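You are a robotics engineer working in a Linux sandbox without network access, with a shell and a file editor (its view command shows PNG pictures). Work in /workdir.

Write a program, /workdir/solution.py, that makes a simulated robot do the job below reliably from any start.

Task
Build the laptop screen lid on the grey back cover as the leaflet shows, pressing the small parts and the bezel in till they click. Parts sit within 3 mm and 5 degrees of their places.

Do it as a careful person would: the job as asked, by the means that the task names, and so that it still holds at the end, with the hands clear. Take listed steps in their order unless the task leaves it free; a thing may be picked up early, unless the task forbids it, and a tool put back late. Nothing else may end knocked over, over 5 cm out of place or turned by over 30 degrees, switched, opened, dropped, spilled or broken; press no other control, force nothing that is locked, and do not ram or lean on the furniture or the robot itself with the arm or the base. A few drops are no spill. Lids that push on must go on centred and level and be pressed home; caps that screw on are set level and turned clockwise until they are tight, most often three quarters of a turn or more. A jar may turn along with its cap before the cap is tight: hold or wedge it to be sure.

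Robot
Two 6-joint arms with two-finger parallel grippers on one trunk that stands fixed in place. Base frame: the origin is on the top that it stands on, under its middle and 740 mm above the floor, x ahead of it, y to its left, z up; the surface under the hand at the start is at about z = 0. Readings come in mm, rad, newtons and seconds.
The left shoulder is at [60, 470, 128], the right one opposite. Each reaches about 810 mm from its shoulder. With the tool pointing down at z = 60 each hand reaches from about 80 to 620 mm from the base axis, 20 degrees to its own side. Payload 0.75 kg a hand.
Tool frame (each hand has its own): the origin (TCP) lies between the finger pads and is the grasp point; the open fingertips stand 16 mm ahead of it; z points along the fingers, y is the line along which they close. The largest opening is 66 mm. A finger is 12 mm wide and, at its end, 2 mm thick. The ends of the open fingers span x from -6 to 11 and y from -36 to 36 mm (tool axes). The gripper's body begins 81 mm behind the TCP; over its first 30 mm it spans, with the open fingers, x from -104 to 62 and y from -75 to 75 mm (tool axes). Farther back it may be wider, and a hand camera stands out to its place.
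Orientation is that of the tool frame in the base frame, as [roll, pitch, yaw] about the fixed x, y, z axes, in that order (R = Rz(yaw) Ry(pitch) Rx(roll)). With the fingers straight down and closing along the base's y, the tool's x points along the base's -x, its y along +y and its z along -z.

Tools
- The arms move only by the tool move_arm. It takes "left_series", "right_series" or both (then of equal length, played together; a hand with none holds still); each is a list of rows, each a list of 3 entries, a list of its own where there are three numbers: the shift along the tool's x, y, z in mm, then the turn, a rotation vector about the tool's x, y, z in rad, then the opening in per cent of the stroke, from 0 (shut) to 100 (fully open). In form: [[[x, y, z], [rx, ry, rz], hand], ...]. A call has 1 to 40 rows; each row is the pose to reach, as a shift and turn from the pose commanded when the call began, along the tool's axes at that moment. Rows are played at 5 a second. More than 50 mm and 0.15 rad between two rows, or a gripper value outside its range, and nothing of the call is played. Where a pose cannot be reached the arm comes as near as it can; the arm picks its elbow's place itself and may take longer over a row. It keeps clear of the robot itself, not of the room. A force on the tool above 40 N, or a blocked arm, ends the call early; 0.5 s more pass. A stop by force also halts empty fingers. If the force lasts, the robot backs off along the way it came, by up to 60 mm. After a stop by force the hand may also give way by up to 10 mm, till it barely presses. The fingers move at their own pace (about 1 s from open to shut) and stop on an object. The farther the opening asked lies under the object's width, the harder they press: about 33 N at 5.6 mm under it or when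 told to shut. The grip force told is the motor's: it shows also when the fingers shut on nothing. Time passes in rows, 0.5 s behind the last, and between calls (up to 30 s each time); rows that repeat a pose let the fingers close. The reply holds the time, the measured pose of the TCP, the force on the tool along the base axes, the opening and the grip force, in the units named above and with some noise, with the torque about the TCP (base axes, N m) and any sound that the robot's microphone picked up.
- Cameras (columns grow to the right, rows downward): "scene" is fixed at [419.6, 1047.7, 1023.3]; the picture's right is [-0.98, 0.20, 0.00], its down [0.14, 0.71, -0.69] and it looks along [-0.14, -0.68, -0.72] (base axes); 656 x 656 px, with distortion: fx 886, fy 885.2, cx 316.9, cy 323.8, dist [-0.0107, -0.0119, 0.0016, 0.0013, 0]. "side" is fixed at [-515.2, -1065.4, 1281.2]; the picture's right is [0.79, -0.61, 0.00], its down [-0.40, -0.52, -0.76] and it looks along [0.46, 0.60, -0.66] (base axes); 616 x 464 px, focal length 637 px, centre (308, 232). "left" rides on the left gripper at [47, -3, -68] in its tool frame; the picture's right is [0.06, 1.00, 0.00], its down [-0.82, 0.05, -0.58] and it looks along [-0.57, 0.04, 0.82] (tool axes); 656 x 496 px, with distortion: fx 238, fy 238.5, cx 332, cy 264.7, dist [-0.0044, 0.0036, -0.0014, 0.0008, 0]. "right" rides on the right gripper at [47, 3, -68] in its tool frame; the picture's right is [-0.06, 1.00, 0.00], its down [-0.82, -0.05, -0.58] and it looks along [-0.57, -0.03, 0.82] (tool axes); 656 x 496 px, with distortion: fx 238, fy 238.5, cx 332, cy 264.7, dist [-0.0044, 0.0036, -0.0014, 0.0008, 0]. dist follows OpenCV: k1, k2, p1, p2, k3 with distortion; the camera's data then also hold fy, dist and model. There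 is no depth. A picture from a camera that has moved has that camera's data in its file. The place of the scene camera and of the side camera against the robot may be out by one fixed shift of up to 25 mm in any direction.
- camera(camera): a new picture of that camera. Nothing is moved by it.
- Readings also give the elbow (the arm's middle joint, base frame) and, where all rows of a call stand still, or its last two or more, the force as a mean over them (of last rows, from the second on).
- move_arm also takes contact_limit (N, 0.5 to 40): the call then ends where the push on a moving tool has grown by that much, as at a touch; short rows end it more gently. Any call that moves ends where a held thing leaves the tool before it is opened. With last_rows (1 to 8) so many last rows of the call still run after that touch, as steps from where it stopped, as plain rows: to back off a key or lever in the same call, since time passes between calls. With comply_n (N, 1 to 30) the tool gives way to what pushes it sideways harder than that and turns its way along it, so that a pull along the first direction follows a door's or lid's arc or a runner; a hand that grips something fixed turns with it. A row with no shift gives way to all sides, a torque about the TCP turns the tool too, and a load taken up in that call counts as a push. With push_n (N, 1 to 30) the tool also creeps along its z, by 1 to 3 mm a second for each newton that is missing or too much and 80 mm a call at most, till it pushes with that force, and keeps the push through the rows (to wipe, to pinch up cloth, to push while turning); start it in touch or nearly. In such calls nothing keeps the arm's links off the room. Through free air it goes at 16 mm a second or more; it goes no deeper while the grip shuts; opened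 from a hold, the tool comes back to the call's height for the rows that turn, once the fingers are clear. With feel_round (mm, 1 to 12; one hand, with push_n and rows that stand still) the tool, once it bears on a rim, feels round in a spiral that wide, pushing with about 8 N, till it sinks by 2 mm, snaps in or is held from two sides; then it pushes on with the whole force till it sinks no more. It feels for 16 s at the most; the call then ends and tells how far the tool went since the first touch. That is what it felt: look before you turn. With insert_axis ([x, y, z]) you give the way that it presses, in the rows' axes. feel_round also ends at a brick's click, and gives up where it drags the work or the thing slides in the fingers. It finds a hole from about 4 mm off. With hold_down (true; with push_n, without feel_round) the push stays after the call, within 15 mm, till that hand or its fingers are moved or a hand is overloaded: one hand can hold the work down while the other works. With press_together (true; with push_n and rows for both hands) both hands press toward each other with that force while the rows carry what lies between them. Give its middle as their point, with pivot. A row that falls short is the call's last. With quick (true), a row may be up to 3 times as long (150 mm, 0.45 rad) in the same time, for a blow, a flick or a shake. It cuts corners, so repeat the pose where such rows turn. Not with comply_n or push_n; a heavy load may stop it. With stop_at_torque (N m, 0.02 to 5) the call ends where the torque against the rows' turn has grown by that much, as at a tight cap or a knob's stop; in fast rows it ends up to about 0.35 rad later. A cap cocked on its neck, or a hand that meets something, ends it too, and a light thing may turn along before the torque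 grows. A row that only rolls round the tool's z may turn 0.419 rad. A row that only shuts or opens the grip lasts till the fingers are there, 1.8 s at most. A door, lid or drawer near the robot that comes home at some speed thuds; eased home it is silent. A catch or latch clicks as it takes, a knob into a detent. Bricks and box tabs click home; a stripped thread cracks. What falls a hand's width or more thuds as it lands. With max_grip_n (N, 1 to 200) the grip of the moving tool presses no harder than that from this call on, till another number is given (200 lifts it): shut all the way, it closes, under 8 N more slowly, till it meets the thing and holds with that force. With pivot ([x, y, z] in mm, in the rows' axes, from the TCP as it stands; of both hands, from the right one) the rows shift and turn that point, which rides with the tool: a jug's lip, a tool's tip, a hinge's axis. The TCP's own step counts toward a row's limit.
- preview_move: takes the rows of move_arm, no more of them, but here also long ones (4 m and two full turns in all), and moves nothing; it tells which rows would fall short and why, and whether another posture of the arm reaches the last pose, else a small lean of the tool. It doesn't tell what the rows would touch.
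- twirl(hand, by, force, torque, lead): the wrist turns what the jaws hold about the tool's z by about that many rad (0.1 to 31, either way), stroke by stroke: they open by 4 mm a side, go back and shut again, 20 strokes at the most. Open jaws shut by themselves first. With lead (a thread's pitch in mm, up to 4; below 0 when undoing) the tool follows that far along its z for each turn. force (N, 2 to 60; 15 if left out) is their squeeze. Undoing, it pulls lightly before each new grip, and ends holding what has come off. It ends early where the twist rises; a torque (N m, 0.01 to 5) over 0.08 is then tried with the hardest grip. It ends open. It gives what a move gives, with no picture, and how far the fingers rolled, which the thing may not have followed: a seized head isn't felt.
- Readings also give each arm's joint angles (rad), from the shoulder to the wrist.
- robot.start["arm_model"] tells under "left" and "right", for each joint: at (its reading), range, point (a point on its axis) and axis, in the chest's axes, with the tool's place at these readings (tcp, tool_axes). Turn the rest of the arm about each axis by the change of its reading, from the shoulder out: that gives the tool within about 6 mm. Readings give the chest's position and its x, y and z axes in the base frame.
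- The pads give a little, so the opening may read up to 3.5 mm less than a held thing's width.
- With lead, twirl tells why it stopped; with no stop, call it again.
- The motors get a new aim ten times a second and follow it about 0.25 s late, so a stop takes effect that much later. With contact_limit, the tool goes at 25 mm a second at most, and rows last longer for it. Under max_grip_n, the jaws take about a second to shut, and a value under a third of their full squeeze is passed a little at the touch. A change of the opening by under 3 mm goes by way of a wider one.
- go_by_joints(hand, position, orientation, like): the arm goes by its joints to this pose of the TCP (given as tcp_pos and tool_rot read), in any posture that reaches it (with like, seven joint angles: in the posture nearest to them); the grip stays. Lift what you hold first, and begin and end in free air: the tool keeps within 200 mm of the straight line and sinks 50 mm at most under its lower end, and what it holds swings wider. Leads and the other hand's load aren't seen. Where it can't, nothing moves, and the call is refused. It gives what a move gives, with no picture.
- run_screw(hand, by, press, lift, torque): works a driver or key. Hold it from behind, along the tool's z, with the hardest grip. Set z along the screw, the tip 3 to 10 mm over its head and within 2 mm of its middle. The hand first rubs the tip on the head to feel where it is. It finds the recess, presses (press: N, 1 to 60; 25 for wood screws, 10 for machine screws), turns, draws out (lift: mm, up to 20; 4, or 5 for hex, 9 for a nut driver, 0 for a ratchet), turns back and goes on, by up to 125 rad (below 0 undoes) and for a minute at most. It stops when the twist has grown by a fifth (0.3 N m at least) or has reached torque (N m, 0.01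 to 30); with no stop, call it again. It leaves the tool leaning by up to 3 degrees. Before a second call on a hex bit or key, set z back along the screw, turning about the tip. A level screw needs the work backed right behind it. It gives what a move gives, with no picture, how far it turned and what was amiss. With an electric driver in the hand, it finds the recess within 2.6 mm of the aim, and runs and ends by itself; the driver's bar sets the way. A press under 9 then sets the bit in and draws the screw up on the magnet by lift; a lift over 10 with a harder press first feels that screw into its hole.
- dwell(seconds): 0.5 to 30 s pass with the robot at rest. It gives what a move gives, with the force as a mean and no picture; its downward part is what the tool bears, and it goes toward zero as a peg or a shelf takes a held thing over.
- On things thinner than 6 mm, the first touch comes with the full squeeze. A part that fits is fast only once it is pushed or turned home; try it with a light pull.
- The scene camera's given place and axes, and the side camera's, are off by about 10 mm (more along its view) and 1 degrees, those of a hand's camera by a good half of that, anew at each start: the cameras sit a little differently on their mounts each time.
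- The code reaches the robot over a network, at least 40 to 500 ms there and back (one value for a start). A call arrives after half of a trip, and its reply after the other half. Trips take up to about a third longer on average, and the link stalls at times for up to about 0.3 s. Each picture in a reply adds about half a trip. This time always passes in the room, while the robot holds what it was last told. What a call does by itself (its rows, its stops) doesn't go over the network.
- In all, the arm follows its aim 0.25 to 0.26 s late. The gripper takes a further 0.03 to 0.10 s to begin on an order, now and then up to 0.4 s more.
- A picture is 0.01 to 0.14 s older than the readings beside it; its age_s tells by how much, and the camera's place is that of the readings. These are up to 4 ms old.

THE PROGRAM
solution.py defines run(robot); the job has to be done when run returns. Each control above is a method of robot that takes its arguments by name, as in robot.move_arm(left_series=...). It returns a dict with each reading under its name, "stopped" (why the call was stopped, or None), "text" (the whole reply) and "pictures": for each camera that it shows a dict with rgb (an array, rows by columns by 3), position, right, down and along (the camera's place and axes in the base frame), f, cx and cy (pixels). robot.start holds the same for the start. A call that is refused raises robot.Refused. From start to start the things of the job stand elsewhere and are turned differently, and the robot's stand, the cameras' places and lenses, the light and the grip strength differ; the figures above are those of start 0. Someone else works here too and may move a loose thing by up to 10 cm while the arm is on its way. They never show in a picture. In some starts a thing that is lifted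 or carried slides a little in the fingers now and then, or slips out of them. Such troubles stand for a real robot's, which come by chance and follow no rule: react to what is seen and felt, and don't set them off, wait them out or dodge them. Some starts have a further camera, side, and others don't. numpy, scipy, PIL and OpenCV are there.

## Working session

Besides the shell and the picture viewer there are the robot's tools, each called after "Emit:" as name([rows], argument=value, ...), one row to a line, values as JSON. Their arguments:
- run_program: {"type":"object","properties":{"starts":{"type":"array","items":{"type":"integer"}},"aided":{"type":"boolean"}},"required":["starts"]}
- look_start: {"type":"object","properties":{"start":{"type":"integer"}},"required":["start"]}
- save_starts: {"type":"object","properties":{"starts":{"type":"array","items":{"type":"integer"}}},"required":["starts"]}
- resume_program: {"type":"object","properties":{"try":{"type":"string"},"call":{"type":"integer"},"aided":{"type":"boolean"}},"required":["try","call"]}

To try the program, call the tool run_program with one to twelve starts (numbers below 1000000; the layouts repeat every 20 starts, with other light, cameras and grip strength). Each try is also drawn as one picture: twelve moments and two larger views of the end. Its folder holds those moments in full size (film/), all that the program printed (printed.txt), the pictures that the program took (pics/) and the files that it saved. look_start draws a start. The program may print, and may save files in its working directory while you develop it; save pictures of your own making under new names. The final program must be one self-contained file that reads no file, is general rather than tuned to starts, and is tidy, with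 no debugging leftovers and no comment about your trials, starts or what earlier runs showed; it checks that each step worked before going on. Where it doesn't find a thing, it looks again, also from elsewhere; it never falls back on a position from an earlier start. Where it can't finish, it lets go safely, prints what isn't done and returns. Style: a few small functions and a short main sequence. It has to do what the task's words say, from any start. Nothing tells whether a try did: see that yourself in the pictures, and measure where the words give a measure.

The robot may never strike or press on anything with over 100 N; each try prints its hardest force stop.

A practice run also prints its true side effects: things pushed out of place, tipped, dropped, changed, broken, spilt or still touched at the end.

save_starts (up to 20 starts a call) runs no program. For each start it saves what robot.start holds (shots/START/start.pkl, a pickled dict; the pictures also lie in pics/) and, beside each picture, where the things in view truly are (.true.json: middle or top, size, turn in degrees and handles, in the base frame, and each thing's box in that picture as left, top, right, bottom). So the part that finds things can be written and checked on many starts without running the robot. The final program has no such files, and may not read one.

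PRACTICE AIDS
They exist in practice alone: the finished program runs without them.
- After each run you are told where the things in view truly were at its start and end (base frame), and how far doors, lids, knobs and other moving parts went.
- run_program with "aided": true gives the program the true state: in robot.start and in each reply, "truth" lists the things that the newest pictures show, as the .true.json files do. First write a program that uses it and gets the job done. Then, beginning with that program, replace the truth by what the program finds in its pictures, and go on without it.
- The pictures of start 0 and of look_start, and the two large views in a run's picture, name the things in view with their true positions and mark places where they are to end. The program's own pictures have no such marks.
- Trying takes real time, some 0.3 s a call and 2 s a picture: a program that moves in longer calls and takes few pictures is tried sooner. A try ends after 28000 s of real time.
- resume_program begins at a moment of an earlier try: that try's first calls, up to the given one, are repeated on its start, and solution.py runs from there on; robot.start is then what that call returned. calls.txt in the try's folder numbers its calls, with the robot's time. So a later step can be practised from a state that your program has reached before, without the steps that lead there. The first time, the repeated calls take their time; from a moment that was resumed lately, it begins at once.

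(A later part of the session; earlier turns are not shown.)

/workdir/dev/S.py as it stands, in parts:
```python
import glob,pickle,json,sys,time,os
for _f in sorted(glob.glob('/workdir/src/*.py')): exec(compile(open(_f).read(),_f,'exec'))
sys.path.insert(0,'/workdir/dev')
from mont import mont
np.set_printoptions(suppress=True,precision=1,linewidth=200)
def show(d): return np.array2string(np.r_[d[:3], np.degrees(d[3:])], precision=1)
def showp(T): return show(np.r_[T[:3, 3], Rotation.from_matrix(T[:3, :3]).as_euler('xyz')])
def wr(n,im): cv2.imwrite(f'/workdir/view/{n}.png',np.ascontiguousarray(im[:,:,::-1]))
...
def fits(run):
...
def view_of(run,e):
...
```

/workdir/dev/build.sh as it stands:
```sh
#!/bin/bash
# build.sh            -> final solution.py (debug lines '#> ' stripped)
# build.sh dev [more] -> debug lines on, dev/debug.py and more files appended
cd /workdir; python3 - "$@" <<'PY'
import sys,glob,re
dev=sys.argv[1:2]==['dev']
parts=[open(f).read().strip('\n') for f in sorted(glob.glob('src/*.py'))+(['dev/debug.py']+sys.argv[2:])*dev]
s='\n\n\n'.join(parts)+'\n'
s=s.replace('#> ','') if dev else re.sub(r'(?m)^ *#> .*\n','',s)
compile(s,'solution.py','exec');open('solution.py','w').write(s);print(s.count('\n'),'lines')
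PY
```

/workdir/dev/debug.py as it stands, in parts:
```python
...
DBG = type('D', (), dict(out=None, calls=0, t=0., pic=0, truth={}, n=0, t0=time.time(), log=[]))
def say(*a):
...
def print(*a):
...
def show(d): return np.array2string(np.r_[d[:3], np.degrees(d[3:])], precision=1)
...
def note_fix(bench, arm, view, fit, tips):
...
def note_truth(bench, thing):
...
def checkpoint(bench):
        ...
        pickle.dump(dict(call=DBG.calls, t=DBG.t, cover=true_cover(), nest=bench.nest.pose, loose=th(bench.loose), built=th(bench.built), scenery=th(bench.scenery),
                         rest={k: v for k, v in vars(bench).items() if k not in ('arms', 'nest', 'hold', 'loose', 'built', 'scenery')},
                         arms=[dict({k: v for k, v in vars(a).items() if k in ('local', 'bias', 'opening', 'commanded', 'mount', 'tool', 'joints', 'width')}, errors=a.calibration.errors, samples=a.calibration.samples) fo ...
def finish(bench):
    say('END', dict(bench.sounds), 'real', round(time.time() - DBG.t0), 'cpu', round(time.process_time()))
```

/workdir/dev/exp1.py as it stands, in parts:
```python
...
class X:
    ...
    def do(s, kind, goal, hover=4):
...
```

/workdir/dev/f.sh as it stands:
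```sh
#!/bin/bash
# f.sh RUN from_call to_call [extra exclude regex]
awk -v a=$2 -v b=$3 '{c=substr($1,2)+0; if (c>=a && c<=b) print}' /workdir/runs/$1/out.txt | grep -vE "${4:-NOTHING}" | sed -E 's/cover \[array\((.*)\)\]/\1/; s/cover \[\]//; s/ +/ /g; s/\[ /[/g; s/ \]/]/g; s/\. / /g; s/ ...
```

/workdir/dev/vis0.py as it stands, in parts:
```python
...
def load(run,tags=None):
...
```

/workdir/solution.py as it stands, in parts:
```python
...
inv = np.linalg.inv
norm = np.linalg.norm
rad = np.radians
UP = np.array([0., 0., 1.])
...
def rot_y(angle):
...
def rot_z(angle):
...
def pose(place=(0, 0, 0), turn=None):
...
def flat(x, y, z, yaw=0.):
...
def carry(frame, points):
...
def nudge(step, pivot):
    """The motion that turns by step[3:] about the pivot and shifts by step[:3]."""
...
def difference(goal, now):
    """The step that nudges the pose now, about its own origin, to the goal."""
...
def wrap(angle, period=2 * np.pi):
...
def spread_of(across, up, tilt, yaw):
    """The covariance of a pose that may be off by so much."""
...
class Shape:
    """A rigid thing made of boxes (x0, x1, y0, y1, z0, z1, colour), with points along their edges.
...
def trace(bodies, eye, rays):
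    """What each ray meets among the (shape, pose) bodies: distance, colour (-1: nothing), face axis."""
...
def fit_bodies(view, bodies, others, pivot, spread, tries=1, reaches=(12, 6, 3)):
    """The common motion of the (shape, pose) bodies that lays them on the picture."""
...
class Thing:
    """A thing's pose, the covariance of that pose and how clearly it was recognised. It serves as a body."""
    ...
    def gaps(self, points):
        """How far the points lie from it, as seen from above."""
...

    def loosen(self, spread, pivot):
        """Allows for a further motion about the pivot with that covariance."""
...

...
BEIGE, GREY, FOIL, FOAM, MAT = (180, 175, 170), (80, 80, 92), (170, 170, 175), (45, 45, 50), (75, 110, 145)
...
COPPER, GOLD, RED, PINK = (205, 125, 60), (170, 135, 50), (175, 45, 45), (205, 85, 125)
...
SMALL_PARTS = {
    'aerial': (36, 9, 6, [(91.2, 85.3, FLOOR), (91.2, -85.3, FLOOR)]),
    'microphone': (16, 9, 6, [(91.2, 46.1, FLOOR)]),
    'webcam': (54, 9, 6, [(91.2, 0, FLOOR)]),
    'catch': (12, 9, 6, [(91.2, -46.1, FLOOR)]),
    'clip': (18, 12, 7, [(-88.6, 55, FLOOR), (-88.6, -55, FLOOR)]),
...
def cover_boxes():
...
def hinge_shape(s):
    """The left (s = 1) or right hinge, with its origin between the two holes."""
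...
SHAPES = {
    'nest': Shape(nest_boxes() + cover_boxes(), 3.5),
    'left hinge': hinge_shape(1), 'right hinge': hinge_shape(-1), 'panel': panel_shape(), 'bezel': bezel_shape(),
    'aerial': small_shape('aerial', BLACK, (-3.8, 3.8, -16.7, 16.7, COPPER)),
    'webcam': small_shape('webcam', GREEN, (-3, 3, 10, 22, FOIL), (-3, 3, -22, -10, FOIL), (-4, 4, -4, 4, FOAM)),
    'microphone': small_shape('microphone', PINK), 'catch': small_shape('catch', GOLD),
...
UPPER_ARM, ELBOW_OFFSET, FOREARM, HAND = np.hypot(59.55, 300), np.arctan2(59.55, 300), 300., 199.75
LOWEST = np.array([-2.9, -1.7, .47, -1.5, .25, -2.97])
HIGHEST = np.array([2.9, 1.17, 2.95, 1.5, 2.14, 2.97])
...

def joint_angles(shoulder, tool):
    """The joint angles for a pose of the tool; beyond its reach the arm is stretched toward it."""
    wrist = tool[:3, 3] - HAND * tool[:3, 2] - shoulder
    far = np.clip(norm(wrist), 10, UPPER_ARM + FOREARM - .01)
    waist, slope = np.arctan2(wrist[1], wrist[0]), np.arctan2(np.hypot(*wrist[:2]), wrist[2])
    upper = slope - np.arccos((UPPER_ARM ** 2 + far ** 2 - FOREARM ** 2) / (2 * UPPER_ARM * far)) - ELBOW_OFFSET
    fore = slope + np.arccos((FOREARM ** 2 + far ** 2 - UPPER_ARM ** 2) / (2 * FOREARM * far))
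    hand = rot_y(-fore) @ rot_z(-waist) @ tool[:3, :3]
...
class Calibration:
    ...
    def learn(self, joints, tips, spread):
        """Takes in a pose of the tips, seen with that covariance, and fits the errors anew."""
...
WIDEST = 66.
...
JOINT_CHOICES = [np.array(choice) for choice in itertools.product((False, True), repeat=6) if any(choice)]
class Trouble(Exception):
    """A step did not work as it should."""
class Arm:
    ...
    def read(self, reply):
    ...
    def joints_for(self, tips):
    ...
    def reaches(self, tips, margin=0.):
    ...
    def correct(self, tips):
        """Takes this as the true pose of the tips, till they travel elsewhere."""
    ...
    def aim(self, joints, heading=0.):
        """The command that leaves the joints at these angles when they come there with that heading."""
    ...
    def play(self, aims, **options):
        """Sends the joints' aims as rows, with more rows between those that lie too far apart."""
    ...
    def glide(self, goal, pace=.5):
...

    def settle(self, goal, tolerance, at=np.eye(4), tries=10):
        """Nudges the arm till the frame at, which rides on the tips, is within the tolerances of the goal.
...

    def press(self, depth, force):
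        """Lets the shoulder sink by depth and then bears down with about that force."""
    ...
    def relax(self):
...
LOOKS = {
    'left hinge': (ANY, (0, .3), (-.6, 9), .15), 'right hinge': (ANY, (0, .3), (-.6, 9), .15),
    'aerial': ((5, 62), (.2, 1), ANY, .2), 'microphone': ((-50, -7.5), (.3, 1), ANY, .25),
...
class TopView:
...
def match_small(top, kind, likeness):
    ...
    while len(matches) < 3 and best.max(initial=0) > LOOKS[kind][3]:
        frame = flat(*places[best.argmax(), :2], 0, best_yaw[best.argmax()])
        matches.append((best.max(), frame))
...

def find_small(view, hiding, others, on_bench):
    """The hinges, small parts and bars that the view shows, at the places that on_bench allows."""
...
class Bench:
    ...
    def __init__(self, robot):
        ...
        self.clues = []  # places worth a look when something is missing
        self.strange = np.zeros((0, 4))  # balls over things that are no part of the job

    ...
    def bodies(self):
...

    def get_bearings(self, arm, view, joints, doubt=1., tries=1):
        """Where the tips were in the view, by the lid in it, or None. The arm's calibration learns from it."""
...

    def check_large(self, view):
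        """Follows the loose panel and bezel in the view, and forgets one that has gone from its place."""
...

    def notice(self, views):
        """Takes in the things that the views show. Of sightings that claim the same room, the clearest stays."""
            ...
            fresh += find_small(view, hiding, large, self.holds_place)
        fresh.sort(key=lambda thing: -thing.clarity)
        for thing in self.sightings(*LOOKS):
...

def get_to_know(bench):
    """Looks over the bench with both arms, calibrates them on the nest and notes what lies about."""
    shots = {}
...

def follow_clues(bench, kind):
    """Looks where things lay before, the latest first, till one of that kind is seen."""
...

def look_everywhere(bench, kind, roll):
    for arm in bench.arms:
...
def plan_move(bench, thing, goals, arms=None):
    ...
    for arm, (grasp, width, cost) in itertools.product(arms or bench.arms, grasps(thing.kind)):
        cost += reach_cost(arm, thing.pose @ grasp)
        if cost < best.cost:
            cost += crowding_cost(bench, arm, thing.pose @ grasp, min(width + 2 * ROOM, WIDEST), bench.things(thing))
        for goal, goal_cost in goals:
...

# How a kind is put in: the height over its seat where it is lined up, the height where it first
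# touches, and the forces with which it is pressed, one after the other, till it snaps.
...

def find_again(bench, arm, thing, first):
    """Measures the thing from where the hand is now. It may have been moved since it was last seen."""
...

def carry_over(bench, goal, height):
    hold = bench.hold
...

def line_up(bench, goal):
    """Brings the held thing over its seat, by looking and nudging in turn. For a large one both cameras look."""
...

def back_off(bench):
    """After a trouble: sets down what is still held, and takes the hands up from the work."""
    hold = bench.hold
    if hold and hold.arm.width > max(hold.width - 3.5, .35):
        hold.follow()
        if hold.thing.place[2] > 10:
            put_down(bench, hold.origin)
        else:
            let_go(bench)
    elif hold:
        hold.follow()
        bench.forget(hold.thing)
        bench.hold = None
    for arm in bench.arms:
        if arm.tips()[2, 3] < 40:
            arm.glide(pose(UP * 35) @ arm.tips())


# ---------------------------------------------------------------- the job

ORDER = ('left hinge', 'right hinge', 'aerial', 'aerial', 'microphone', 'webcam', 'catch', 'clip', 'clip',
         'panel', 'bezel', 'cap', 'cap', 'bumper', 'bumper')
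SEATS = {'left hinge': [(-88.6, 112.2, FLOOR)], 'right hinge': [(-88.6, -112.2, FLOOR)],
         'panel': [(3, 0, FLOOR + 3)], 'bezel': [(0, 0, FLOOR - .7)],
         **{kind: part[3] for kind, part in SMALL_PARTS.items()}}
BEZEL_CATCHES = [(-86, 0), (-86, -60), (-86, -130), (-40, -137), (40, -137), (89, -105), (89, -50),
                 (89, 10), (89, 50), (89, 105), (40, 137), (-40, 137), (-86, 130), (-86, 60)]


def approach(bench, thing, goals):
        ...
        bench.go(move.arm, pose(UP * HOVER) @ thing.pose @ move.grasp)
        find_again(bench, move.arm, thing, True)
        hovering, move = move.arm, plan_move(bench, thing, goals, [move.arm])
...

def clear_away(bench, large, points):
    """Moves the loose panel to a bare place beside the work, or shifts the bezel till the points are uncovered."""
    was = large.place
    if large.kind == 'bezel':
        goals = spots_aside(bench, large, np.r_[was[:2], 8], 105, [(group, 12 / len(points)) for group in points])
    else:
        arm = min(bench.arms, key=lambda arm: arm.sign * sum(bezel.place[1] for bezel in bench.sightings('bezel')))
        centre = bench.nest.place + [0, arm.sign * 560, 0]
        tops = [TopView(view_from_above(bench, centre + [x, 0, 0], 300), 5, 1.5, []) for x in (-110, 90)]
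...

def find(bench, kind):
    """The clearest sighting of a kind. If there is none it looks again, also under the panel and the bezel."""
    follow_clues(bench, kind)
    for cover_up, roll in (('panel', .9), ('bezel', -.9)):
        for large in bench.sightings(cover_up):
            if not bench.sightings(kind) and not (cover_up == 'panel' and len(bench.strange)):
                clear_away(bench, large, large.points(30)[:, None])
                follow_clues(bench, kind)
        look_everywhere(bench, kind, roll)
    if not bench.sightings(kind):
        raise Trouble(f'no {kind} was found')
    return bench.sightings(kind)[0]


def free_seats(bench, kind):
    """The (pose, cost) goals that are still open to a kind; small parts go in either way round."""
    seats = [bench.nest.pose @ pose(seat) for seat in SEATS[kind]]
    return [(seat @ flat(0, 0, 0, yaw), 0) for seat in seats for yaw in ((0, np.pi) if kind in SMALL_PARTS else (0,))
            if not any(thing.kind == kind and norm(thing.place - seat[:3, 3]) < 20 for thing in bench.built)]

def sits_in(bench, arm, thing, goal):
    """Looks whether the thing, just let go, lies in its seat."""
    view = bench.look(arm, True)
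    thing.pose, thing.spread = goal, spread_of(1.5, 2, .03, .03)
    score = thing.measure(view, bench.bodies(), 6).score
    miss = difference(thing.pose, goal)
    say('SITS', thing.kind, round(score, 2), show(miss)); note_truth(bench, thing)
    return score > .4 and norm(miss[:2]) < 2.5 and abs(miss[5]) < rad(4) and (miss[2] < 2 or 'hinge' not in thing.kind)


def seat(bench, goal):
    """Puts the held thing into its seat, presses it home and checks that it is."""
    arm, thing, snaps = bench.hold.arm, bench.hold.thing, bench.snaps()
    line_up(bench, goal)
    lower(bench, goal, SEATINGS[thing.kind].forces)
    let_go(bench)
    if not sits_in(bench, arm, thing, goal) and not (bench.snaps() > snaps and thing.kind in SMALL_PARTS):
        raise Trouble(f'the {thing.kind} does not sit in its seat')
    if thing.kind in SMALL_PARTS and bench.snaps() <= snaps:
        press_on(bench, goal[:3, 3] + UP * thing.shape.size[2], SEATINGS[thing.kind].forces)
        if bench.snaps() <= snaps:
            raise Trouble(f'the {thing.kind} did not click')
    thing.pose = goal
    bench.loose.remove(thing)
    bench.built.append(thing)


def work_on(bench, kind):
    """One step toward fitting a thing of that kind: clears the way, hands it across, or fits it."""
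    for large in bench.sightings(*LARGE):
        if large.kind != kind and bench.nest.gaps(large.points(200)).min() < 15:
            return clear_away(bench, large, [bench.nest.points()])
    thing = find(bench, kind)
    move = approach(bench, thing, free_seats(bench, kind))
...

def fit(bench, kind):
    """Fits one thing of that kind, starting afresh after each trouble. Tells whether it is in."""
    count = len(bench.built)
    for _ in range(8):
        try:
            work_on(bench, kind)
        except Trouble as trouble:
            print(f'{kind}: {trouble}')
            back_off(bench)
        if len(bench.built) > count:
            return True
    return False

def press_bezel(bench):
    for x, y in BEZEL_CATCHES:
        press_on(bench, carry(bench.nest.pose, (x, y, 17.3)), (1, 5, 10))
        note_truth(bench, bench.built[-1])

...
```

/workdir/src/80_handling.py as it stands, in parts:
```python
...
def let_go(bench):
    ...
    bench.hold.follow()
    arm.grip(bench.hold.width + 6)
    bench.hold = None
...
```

View /workdir/view/v.png

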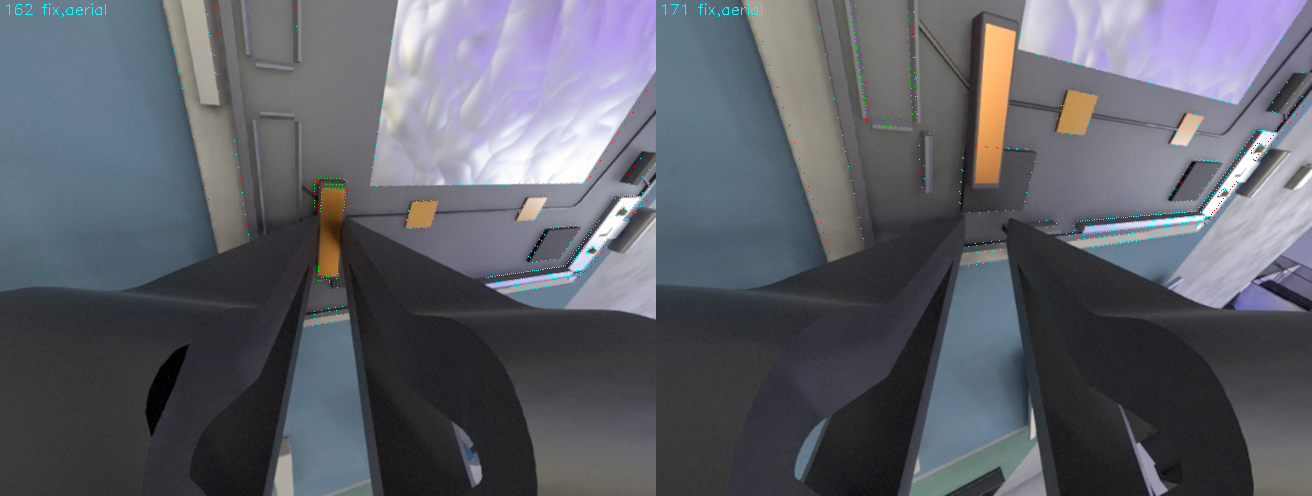

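```bash
cd /workdir && python3 - <<'E'
import re
def sub(f,a,b,n=1):
    s=open(f).read(); assert s.count(a)>=1,(f,a); open(f,'w').write(s.replace(a,b) if n==0 else s.replace(a,b,n))
def between(f,a,b,new):
    s=open(f).read(); i=s.index(a); j=s.index(b,i) if b else len(s); open(f,'w').write(s[:i]+new+s[j:])
open('dev/ed.py','w').write('''import glob
def _f(f): return glob.glob(f'/workdir/src/{f}*')[0] if '/' not in f else f
def sub(f,a,b,n=1):
    f=_f(f); s=open(f).read(); assert s.count(a)>=1 and (n==0 or s.count(a)==1),(f,a,s.count(a)); open(f,'w').write(s.replace(a,b))
def between(f,a,b,new):
    f=_f(f); s=open(f).read(); i=s.index(a); j=s.index(b,i) if b else len(s); open(f,'w').write(s[:i]+new+s[j:])
''')
import sys; sys.path.insert(0,'dev')
from ed import *
between('40','def joint_angles','    upper = slope','''def joint_angles(shoulder, tool):
    """The joint angles for a pose of the tool; beyond its reach the arm is stretched toward it, at its height."""
    wrist = tool[:3, 3] - HAND * tool[:3, 2] - shoulder
    height = np.clip(wrist[2], -REACH, REACH)
    out = np.clip(norm(wrist[:2]), 10, np.sqrt(REACH ** 2 - height ** 2))
    waist, slope, far = np.arctan2(wrist[1], wrist[0]), np.arctan2(out, height), np.hypot(out, height)
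''')
sub('40',"LOWEST = np","REACH = 600.6  # of the wrist, from the shoulder\nLOWEST = np")
between('45','    def settle','    def press','''    def settle(self, goal, tolerance, tries, above=0., at=np.eye(4)):
        """Nudges the arm till the frame at, which rides on the tips, is within the tolerances of the goal,
        or that far above it on the arc along which the shoulder lets it down. Tells whether it got there.

        Each joint that is moved stops a little off, so as few and as short levers are moved as will do.
        """
        for remaining in range(tries, -1, -1):
            now = self.tips() @ at
            effects = self.calibration.effects(self.joints, now[:3, 3])
            arc, weights = effects[:, 1] / -effects[2, 1], np.eye(6)
            weights[:, 2] += arc * [1, 1, 0, 1, 1, 1] * (above > 0)
            weights /= np.array(tolerance)[:, None]
            miss, effects = weights @ (difference(goal, now) - above * arc), weights @ effects
            if abs(miss).max() < 1 or not remaining:
                return abs(miss).max() < 1
            options = []
            for choice in JOINT_CHOICES:
                step = np.zeros(6)
                step[choice] = np.linalg.lstsq(effects[:, choice], miss, rcond=None)[0]
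                options.append((norm(miss - effects @ step) ** 2 + norm(effects[:, choice] * .001) ** 2, tuple(step)))
            step = np.array(min(options)[1])
            wanted = self.joints + step
            self.play([self.aim(wanted, np.sign(step))] * 2 + [self.aim(wanted)])
            #> DBG.log.append((self.side, wanted, step, self.joints, self.bias.copy()))
            self.bias += np.clip(.25 * (wanted - self.joints), -.004, .004)

''')
# search
sub('50',"frame = flat(*places[best.argmax(), :2], 0, best_yaw[best.argmax()])","frame = flat(*places[best.argmax(), :2], 0, best_yaw[best.argmax()])")
between('50','def find_small',None,'''def come_to_rest(thing, supports, eye):
    """Slides a thing seen at the bench's height toward the eye, till it lies on the supports."""
    sky = thing.place + 5000 * UP
    height = 5000 * (1 - np.median(np.minimum(trace(supports, sky, thing.points() * [1, 1, 0] - sky)[0], 1)))
    thing.pose = pose((eye - thing.place) * height / eye[2]) @ thing.pose


def find_small(view, kinds, hiding, others, allowed, supports=()):
    """The things of these kinds that the view shows at the allowed places, on the bench or on the supports."""
    top = TopView(view, 5, 1.5, hiding)
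    stands_out, brightness = top.contrasts()
    stands_out *= allowed(top.places.reshape(-1, 3)).reshape(stands_out.shape)
    hue, saturation, _ = cv2.split(cv2.cvtColor(top.rgb / 255, cv2.COLOR_RGB2HSV))
    found = []
    for kind in kinds:
        likeness, (*ranges, least) = stands_out, LOOKS[kind]
        for values, (low, high) in zip((wrap(hue, 360), saturation, brightness), ranges):
            likeness = likeness * (values >= low) * (values <= high)
        for score, frame in match_small(top, kind, likeness):
            thing = Thing(kind, frame, spread_of(3, .7, .005, .06))
            come_to_rest(thing, supports, view.camera[:3, 3])
            thing.clarity = score * thing.measure(view, others, 1, (6, 3), 0).score / least
            found += [thing] * bool(thing.clarity > 1)
    return found
''')
sub('35',"""    'left hinge': hinge_shape(1)""","""    'tapes and pads': Shape([box for box in cover_boxes() if box[6] in (COPPER, FOAM)], 3.5),
    'left hinge': hinge_shape(1)""")
between('60','    def get_bearings','    def check_large','''    def get_bearings(self, arm, view, joints, doubt=1., tries=1, least=.5):
        """Where the tips were in the view, by the lid in it, or None. The arm's calibration learns from it."""
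        tips, lid = view.camera @ inv(arm.mount), [self.nest] + self.built
        spread = spread_of(2, 1, .008, .008) * doubt ** 2
        fit = fit_bodies(view, lid, [body for body in self.bodies() if body not in lid], tips[:3, 3], spread, tries,
                         (20, 10, 5, 3) if doubt > 1 else (12, 6, 3))
        #> note_fix(self, arm, view, fit, tips)
        if fit.score < least or fit.support < 50:
            return None
        if fit.support > 140:
            arm.calibration.learn(joints, inv(fit.motion) @ tips, inv(inv(fit.spread) - .9 * inv(spread)))
        return inv(fit.motion) @ tips

    def look(self, arm, sure=False):
        """A new view from the hand, with the hand's pose put right by the lid. With sure, the lid has to show."""
        view = arm.view()
        if self.hold:
            self.hold.follow()
        tips = self.get_bearings(arm, view, arm.joints, 1, 3 if sure else 1)
        if tips is None and sure:
            tips = self.get_bearings(arm, view, arm.joints, 2, 10, .33)
            if tips is None:
                raise Trouble('the lid does not show as it should')
        if tips is not None:
            arm.correct(tips)
            view.camera = tips @ arm.mount
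        if self.hold:
            self.hold.follow()
        return view

''')
between('60','    def notice','        fresh.sort','''    def find_on_top(self, view, kind):
        """The things of a kind that lie on the lid, the panel or the bezel."""
        supports = [thing for thing in self.things() if thing.kind in LARGE + ('nest',)]
        hiding = [thing for thing in self.built if thing.kind not in LARGE] + [(SHAPES['tapes and pads'], self.nest.pose)]
        return find_small(view, [kind], hiding, self.bodies(),
                          lambda places: np.any([thing.spans(places, 8) for thing in supports], 0), supports)

    def notice(self, views):
        """Takes in the things that the views show. Of sightings that claim the same room, the clearest stays."""
        for kind in LARGE:
            if not any(thing.kind == kind for thing in self.things()):
                self.loose += filter(None, find_large([v for v in views if v.camera[2, 3] > 160], kind, self.scenery)[:1])
        large = [thing for thing in self.things() if thing.kind in LARGE]
        hiding, fresh = [self.nest] + self.built + self.scenery + large, []
        for view in views:
            fresh += find_small(view, LOOKS, hiding, large, self.holds_place)
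            if self.astray in LOOKS:
                fresh += self.find_on_top(view, self.astray)
''')
sub('60',"        self.strange = ","        self.astray = None  # the kind of a part that got out of the fingers and may lie on top of others\n        self.failed = []  # the moves that went wrong with the present part\n        self.covered = {}  # for the panel and the bezel: their first place, and the points they have covered all along\n        self.strange = ")
sub('60',"""        return find_small(view, [kind], hiding, self.bodies(),
                          lambda places""","""        return find_small(view, [kind], hiding, supports,
                          lambda places""")
sub('30',"    def loosen(",'''    def spans(self, points, margin):
        """Whether the points lie within its outer bounds, as seen from above."""
        points = carry(inv(self.pose), points)
        return ((points > self.shape.low.min(0) - margin) & (points < self.shape.high.max(0) + margin))[:, :2].all(1)

    def loosen(''')
sub('70',"""        cost += reach_cost(arm, thing.pose @ grasp)
""","""        cost += reach_cost(arm, thing.pose @ grasp)
        cost += sum(1.5 for move in bench.failed if move.arm is arm and move.grasp[:3, 1] @ grasp[:3, 1] > .9)
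""")
between('65','def follow_clues','def look_everywhere','''def follow_clues(bench, kind, count=1):
    """Looks where things lay before, the latest first, till so many of that kind are seen."""
    while bench.clues and len(bench.sightings(kind)) < count:
        place = bench.clues.pop()
        for number in range(3):
            if len(bench.sightings(kind)) < count:
                bench.notice([view_from_above(bench, place, 300 if kind in LARGE else 250, number)])


''')
between('80','# How a kind','def find_again','''# How a kind is put in: the height over its seat where it first touches, the forces with which it is
# pressed in the grip, one after the other till it snaps, and those for the shut fingertips if it has not.
Seating = collections.namedtuple('Seating', 'touch forces pokes')
SEATINGS = collections.defaultdict(lambda: Seating(1.3, (3, 6), (0, 3, 6, 10, 13)), {
    'left hinge': Seating(4.5, (1.5,), (0, 3, 6, 10)), 'right hinge': Seating(4.5, (1.5,), (0, 3, 6, 10)),
    'panel': Seating(2.5, (3,), ()), 'bezel': Seating(2.5, (3,), ()),
    'cap': Seating(3, (2, 4), (0, 2, 4)), 'bumper': Seating(4.5, (3, 6), (0, 3, 6, 10))})
LINE_UP = 6.  # how far over its first touch a thing is lined up


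class Hold:
    """A thing between the fingers of an arm."""

    def __init__(self, move, thing):
        self.move, self.thing, self.origin = move, thing, thing.pose
        self.arm, self.grasp, self.width = move.arm, move.grasp, move.width
        grip = inv(self.arm.tips()) @ thing.pose
        # the closing fingers centre the thing and square it up
        held = grip @ move.grasp
        squaring = np.cross(held[:3, 1], [0, 1, 0]) * (thing.kind not in LARGE)
        self.grip = nudge(np.r_[0, -held[1, 3], 0, squaring], held[:3, 3]) @ grip

    def follow(self):
        self.thing.pose = self.arm.tips() @ self.grip

    def is_empty(self):
        return self.arm.width < max(self.width - 3.5, .35)

    def check(self):
        if self.is_empty() or self.arm.width > self.width + 2.5:
            raise Trouble(f'the {self.thing.kind} is not in the fingers as it should be')

    def fit(self, bench, views, give, tries):
        """The score and the grip that the views show, if the thing may have moved by so much along the tips' axes."""
        self.follow()
        tips = self.arm.tips()
        axes = np.kron(np.eye(2), tips[:3, :3]) * give
        self.thing.spread = spread_of(.05, .05, .001, .001)
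        self.thing.loosen(axes @ axes.T, tips[:3, 3])
        scores = [self.thing.measure(view, bench.bodies(), tries).score for view in views]
        return scores[0], inv(tips) @ self.thing.pose

    def measure(self, bench, views, may_have_slid=True):
        """Sees in the views how the thing sits in the fingers now."""
        self.check()
        give = np.array([1.5, .5, .5, .03, .03, .012] if self.thing.kind in LARGE else
                        [1, .3, .3, .004, .008, .012] if self.thing.kind in SMALL_PARTS else [1, .3, .3, .012, .03, .015])
        options = [self.fit(bench, views, give, 3)]
        if may_have_slid and options[0][0] < .7:
            score, grip = self.fit(bench, views, give * [4, 1.5, 4, 3, 0, 2] + [0, 0, 0, 0, .1, 0], 12)
            options.append((score - .12, grip))
        self.grip = max(options, key=lambda option: option[0])[1]
        self.follow()
        #> note_truth(bench, self.thing)


''')
between('80','def find_again','def carry_over','''def find_again(bench, arm, thing):
    """Finds the thing from where the hand hovers now. It may have been moved since it was last seen."""
    view, before = bench.look(arm), thing.pose
    bench.check_large(view)
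    if thing.kind not in LARGE:
        bench.notice([view])
        recognised, thing.spread = thing.pose is not before, spread_of(4, .5, .01, .05)
        if thing in bench.loose and thing.measure(view, bench.bodies(), 4).score < .4 and not recognised:
            bench.forget(thing)
    if thing not in bench.loose:
        raise Trouble(f'the {thing.kind} is not where it was seen')


def pick(bench, thing, move):
    """Grips the thing that the hand hovers over, and lifts it."""
    arm, tolerance = move.arm, np.array([1, 1, .7, .02, .02, .02])
    arm.opening = min(move.width + 2 * ROOM, WIDEST)
    arm.glide(pose(UP * 3) @ thing.pose @ move.grasp, .3)
    arm.settle(thing.pose @ move.grasp, 2 * tolerance, 3)
    thing.spread = spread_of(2, .5, .004, .02 if thing.kind in LARGE else .05)
    thing.measure(bench.look(arm), bench.bodies())
    arm.settle(thing.pose @ move.grasp, tolerance, 6)
    #> say('at grasp', show(difference(thing.pose @ move.grasp, arm.tips())), 'bias', arm.bias * 1e3)
    if not arm.settle(thing.pose @ move.grasp, 2.3 * tolerance, 3):
        bench.failed.append(move)
        raise Trouble(f'the fingers did not get down beside the {thing.kind}')
    bench.hold = Hold(move, thing)
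    arm.grip(0)
    #> say('width', arm.width)
    bench.hold.check()
    arm.glide(pose(UP * 28) @ arm.tips(), .2)
    bench.hold.measure(bench, [bench.look(arm)])


''')
between('80','def line_up','def back_off','''def look_at_seat(bench):
    """Views of the held thing over the lid. A large one is seen from both hands."""
    arm = bench.hold.arm
    return [bench.look(each, True) for each in [arm] + [bench.other(arm)] * (bench.hold.thing.kind in LARGE)]


def line_up(bench, goal):
    """Brings the held thing just over its seat, by nudging and looking in turn."""
    hold, kind = bench.hold, bench.hold.thing.kind
    arm, touch = hold.arm, pose(UP * SEATINGS[kind].touch) @ goal
    tolerance = np.array([.7, .7, 2, .014, .014, .005] if kind in LARGE else [.7, .7, 2.3, .03, .03, .02])
    hold.measure(bench, look_at_seat(bench))
    if not arm.reaches(goal @ inv(hold.grip)):
        raise Trouble(f'the {kind} has turned in the fingers')
    arm.glide(pose(UP * (LINE_UP + 1)) @ touch @ inv(hold.grip), .3)
    for number in range(6):
        arm.settle(touch, .8 * tolerance, 6, LINE_UP, hold.grip)
        views = look_at_seat(bench)
        if kind not in SMALL_PARTS:  # so near its seat, a small part's edges can't be told from the seat's
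            hold.measure(bench, views, False)
        #> say('miss', show(difference(touch, hold.thing.pose))); kind in SMALL_PARTS and note_truth(bench, hold.thing)
        if arm.settle(touch, tolerance * (1.1 + number / 5), 0, LINE_UP, hold.grip):
            return
    raise Trouble(f'the {kind} could not be lined up')


def touch_down(bench, goal):
    """Sets the held thing on its seat. If it lands beside it, it is lifted and lined up anew."""
    hold, snaps = bench.hold, bench.snaps()
    for number in range(4):
        carry_over(bench, goal, 25)
        if hold.thing.kind in LARGE and number == 0:
            helper = bench.other(hold.arm)
            helper.opening = WIDEST
            bench.travel(helper, side_view_pose(bench, helper))
        line_up(bench, goal)
        lower(bench, goal, (0,))
        views = look_at_seat(bench)
        if hold.thing.kind not in SMALL_PARTS:
            hold.measure(bench, views, False)
        miss = difference(hold.thing.pose, goal)
        #> say('TOUCH', hold.thing.kind, show(miss)); hold.thing.kind in SMALL_PARTS and note_truth(bench, hold.thing)
        if bench.snaps() > snaps or abs(miss[:2]).max() < (1.2 if hold.thing.kind in SMALL_PARTS else 1.6) + .2 * number:
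            return
    raise Trouble(f'the {hold.thing.kind} does not go into its seat')


def press_on(bench, point, forces):
    """Presses on a point of the lid with the shut fingertips, harder and harder till something snaps."""
    options = []
    for arm, yaw, lean in itertools.product(bench.arms, np.arange(4) * np.pi / 2, (0, .2, -.2, .4, -.4)):
        tips = pose(point + UP * 5 * abs(lean), bench.nest.pose[:3, :3] @ rot_z(yaw) @ rot_y(lean))
        cost = reach_cost(arm, tips) + 5 * abs(lean) + norm(arm.joints_for(tips) - arm.joints) / 2
        options.append((cost + crowding_cost(bench, arm, tips, 0, bench.scenery), arm, tips))
    _, arm, tips = min(options, key=lambda option: option[0])
    arm.opening, snaps = 0, bench.snaps()
    bench.go(arm, pose(UP * 18) @ tips)
    bench.look(arm)
    arm.settle(tips, [1.5, 1.5, 3, .04, .04, .06], 5, 9)
    depth = arm.tips()[2, 3] - tips[2, 3]
    for force in forces:
        arm.press(max(depth, 0), force)
        #> say('poke', carry(inv(bench.nest.pose), point), force, show(difference(arm.tips(), tips)), arm.reply[arm.side + '_force'])
        depth = 0
        if bench.snaps() > snaps:
            break
    arm.relax()
    arm.glide(pose(UP * 28) @ arm.tips())
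    return arm


''')
between('80','def back_off',None,'''def back_off(bench):
    """After a trouble: sets down what is still held, and takes the hands up from the work."""
    hold = bench.hold
    if hold:
        hold.follow()
        bench.failed.append(hold.move)
        if hold.is_empty():
            bench.forget(hold.thing)
            bench.hold, bench.astray = None, hold.thing.kind
        elif norm(hold.thing.place - hold.origin[:3, 3]) > 8:
            put_down(bench, hold.origin)
        else:
            let_go(bench)
    for arm in bench.arms:
        if arm.tips()[2, 3] < 40:
            arm.glide(pose(UP * 35) @ arm.tips())


def attempt(bench, action, *arguments):
    """Carries out an action, and backs off if it runs into trouble. Tells whether it went through."""
    for number in range(5):
        try:
            back_off(bench) if number else action(bench, *arguments)
            return number == 0
        except Trouble as trouble:
            print(trouble)
    raise Trouble('the hands cannot be got clear')
''')
sub('90',"find_again(bench, move.arm, thing, True)","find_again(bench, move.arm, thing)")
between('90','def clear_away','    else:\n        arm = min','''def clear_away(bench, large, points):
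    """Moves the loose panel to a bare place beside the work, or shifts the bezel till the points are uncovered."""
    was = large.place
    first_place, _ = bench.covered.setdefault(large.kind, (was, large.points(30)))
    if large.kind == 'bezel':
        goals = spots_aside(bench, large, np.r_[first_place[:2], 8], 105, [(group, 12 / len(points)) for group in points])
''')
between('90','def find(','def free_seats','''def find(bench, kind):
    """The clearest sighting of a kind. If there is none it looks again, also under the panel and the bezel."""
    follow_clues(bench, kind, ORDER[len(bench.built):].count(kind))
    for cover_up, roll in (('panel', .9), ('bezel', -.9)):
        for large in bench.sightings(cover_up):
            first_place, points = bench.covered.get(cover_up, (large.place, large.points(30)))
            points = points[large.gaps(points) < 5]
            bench.covered[cover_up] = first_place, points
            if len(points) > 3 and not bench.sightings(kind):
                clear_away(bench, large, points[:, None])
                follow_clues(bench, kind)
        look_everywhere(bench, kind, roll)
    if not bench.sightings(kind):
        raise Trouble(f'no {kind} was found')
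    return bench.sightings(kind)[0]


''')
between('90','def sits_in','def work_on','''def sits_in(bench, arm, thing, goal):
    """Looks whether the large thing, just let go, lies in its seat."""
    view = bench.look(arm, True)
    thing.spread = spread_of(1.5, 2, .02, .02)
    score = thing.measure(view, bench.bodies(), 6).score
    miss = difference(thing.pose, goal)
    #> say('SITS', thing.kind, round(score, 2), show(miss)); note_truth(bench, thing)
    return score > .4 and norm(miss[:2]) < 2.5 and abs(miss[5]) < rad(1.5)


def seat(bench, goal):
    """Puts the held thing into its seat, presses it home and checks that it is."""
    arm, thing, seating, snaps = bench.hold.arm, bench.hold.thing, SEATINGS[bench.hold.thing.kind], bench.snaps()
    touch_down(bench, goal)
    if bench.snaps() <= snaps:
        lower(bench, goal, seating.forces)
    let_go(bench)
    bench.astray = thing.kind
    if thing.kind in LARGE and not sits_in(bench, arm, thing, goal):
        raise Trouble(f'the {thing.kind} does not sit in its seat')
    if thing.kind not in LARGE:
        top, reach = (thing.shape.size[2], thing.shape.size[1] / 3 - 3) if thing.kind in SMALL_PARTS else (1.7, 3)
        for y in (0, reach, -reach):
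            if bench.snaps() <= snaps:
                press_on(bench, carry(goal, (0, y, top)), seating.pokes)
        if bench.snaps() <= snaps:
            raise Trouble(f'the {thing.kind} did not click')
    thing.pose = goal
    bench.loose.remove(thing)
    bench.built.append(thing)


''')
between('90','def fit(','def press_bezel','''def fit(bench, kind):
    """Fits one thing of that kind, starting afresh after each trouble. Tells whether it is in."""
    count, bench.astray, bench.failed = len(bench.built), None, []
    for _ in range(9):
        attempt(bench, work_on, kind)
        if len(bench.built) > count:
            return True
    return False


''')
sub('90',"""        press_on(bench, carry(bench.nest.pose, (x, y, 17.3)), (1, 5, 10))
        #> note_truth""","""        arm = press_on(bench, carry(bench.nest.pose, (x, y, 17.3)), (1, 5, 10))
        #> bench.look(arm); note_truth""")
sub('90',"""        get_to_know(bench)
        for kind in ORDER:""","""        #> if not restore(bench): \\
        get_to_know(bench)
        for kind in ORDER[len(bench.built):]:""")
s=open('dev/debug.py').read()
s=s.replace("rest={k: v for k, v in vars(bench).items() if k not in ('arms', 'nest', 'hold', 'loose', 'built', 'scenery')}","rest={k: v for k, v in vars(bench).items() if k not in ('arms', 'nest', 'hold', 'loose', 'built', 'scenery', 'failed')}")
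s=s.replace("def finish(bench):\n","""CHECK = None
def restore(bench):
    if CHECK is None or bench.arms[0].robot.start['t'] < 1: return False
    import base64, zlib
    c = min(pickle.loads(zlib.decompress(base64.b64decode(CHECK))), key=lambda c: abs(c['t'] - bench.arms[0].robot.start['t'])); say('restored', c['call'], c['t'], bench.arms[0].robot.start['t'])
    DBG.calls = c['call']
    if c['cover'] is not None: DBG.cover = c['cover']
    bench.nest = Thing('nest', c['nest'])
    for k in ('loose', 'built', 'scenery'): setattr(bench, k, [Thing(*t) for t in c[k]])
    bench.sounds.clear(); bench.sounds.update(c['rest'].pop('sounds')); vars(bench).update(c['rest'])
    for a, d in zip(bench.arms, c['arms']):
        say('pose now - then', show(difference(a.tool, d['tool'])))
        a.calibration.errors, a.calibration.samples = d.pop('errors'), d.pop('samples'); [d.pop(k) for k in ('tool', 'joints')]; vars(a).update(d)
    return True
def finish(bench):
    pickle.dump(DBG.log, open('settle.pkl', 'wb'))
""")
open('dev/debug.py','w').write(s)
open('dev/ck.py','w').write('''"ck.py RUN n_built [RUN n_built ...] -> dev/ck_out.py (append with build.sh dev dev/ck_out.py); prints call numbers for resume_program"
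import sys,pickle,base64,zlib
out=[]
for run,n in zip(sys.argv[1::2],sys.argv[2::2]):
    f=open(f'/workdir/runs/{run}/check.pkl','rb');L=[]
    while True:
        try: L.append(pickle.load(f))
        except EOFError: break
    c=[c for c in L if len(c['built'])==int(n)][0];out.append(c);print(run,n,'call',c['call'],'t',c['t'])
open('/workdir/dev/ck_out.py','w').write('CHECK = %r\\n'%base64.b64encode(zlib.compress(pickle.dumps(out))))
''')
E
./dev/build.sh dev && grep -n -A3 "if not restore" solution.py
```

```text
1803 lines
1700:        if not restore(bench): \
1701-        get_to_know(bench)
1702-        for kind in ORDER[len(bench.built):]:
1703-            say('=====', kind); checkpoint(bench)
```

```bash
cd /workdir && python3 - <<'E'
import sys; sys.path.insert(0,'dev')
from ed import *
sub('80',"arm.grip(bench.hold.width + 6)","arm.grip(arm.width + 7)")
E
./dev/build.sh dev; export OMP_NUM_THREADS=1; python3 - <<'E'
import sys; sys.path.insert(0,'dev')
from S import *
# offline check of the on-top search with the stray aerial of start 2
e=[e for e in fits('014_start2') if e['n']==171 and e['label']=='fix'][0]
v=view_of('014_start2',e)
class B(Bench):
    def __init__(s): s.nest=Thing(*e['bodies'][0]); s.built=[Thing(*b) for b in e['bodies'][1:]]; s.loose=[]; s.scenery=[]
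b=B()
for k in LOOKS:
    t0=time.time(); print(k,[(showp(inv(b.nest.pose)@t.pose),round(t.clarity,1)) for t in b.find_on_top(v,k)],round(time.time()-t0,2))
print(len(find_small(v,LOOKS,[],[],lambda p:np.ones(len(p)))))
E
```

```text
1803 lines
left hinge [] 0.05
right hinge [] 0.05
aerial [('[67.6 91.9  9.2 -0.5  0.1  2. ]', np.float64(1.1))] 0.03
microphone [] 0.02
webcam [] 0.05
catch [] 0.03
clip [] 0.02
cap [] 0.02
bumper [] 0.02
long bar [] 0.02
short bar [] 0.02
2
```

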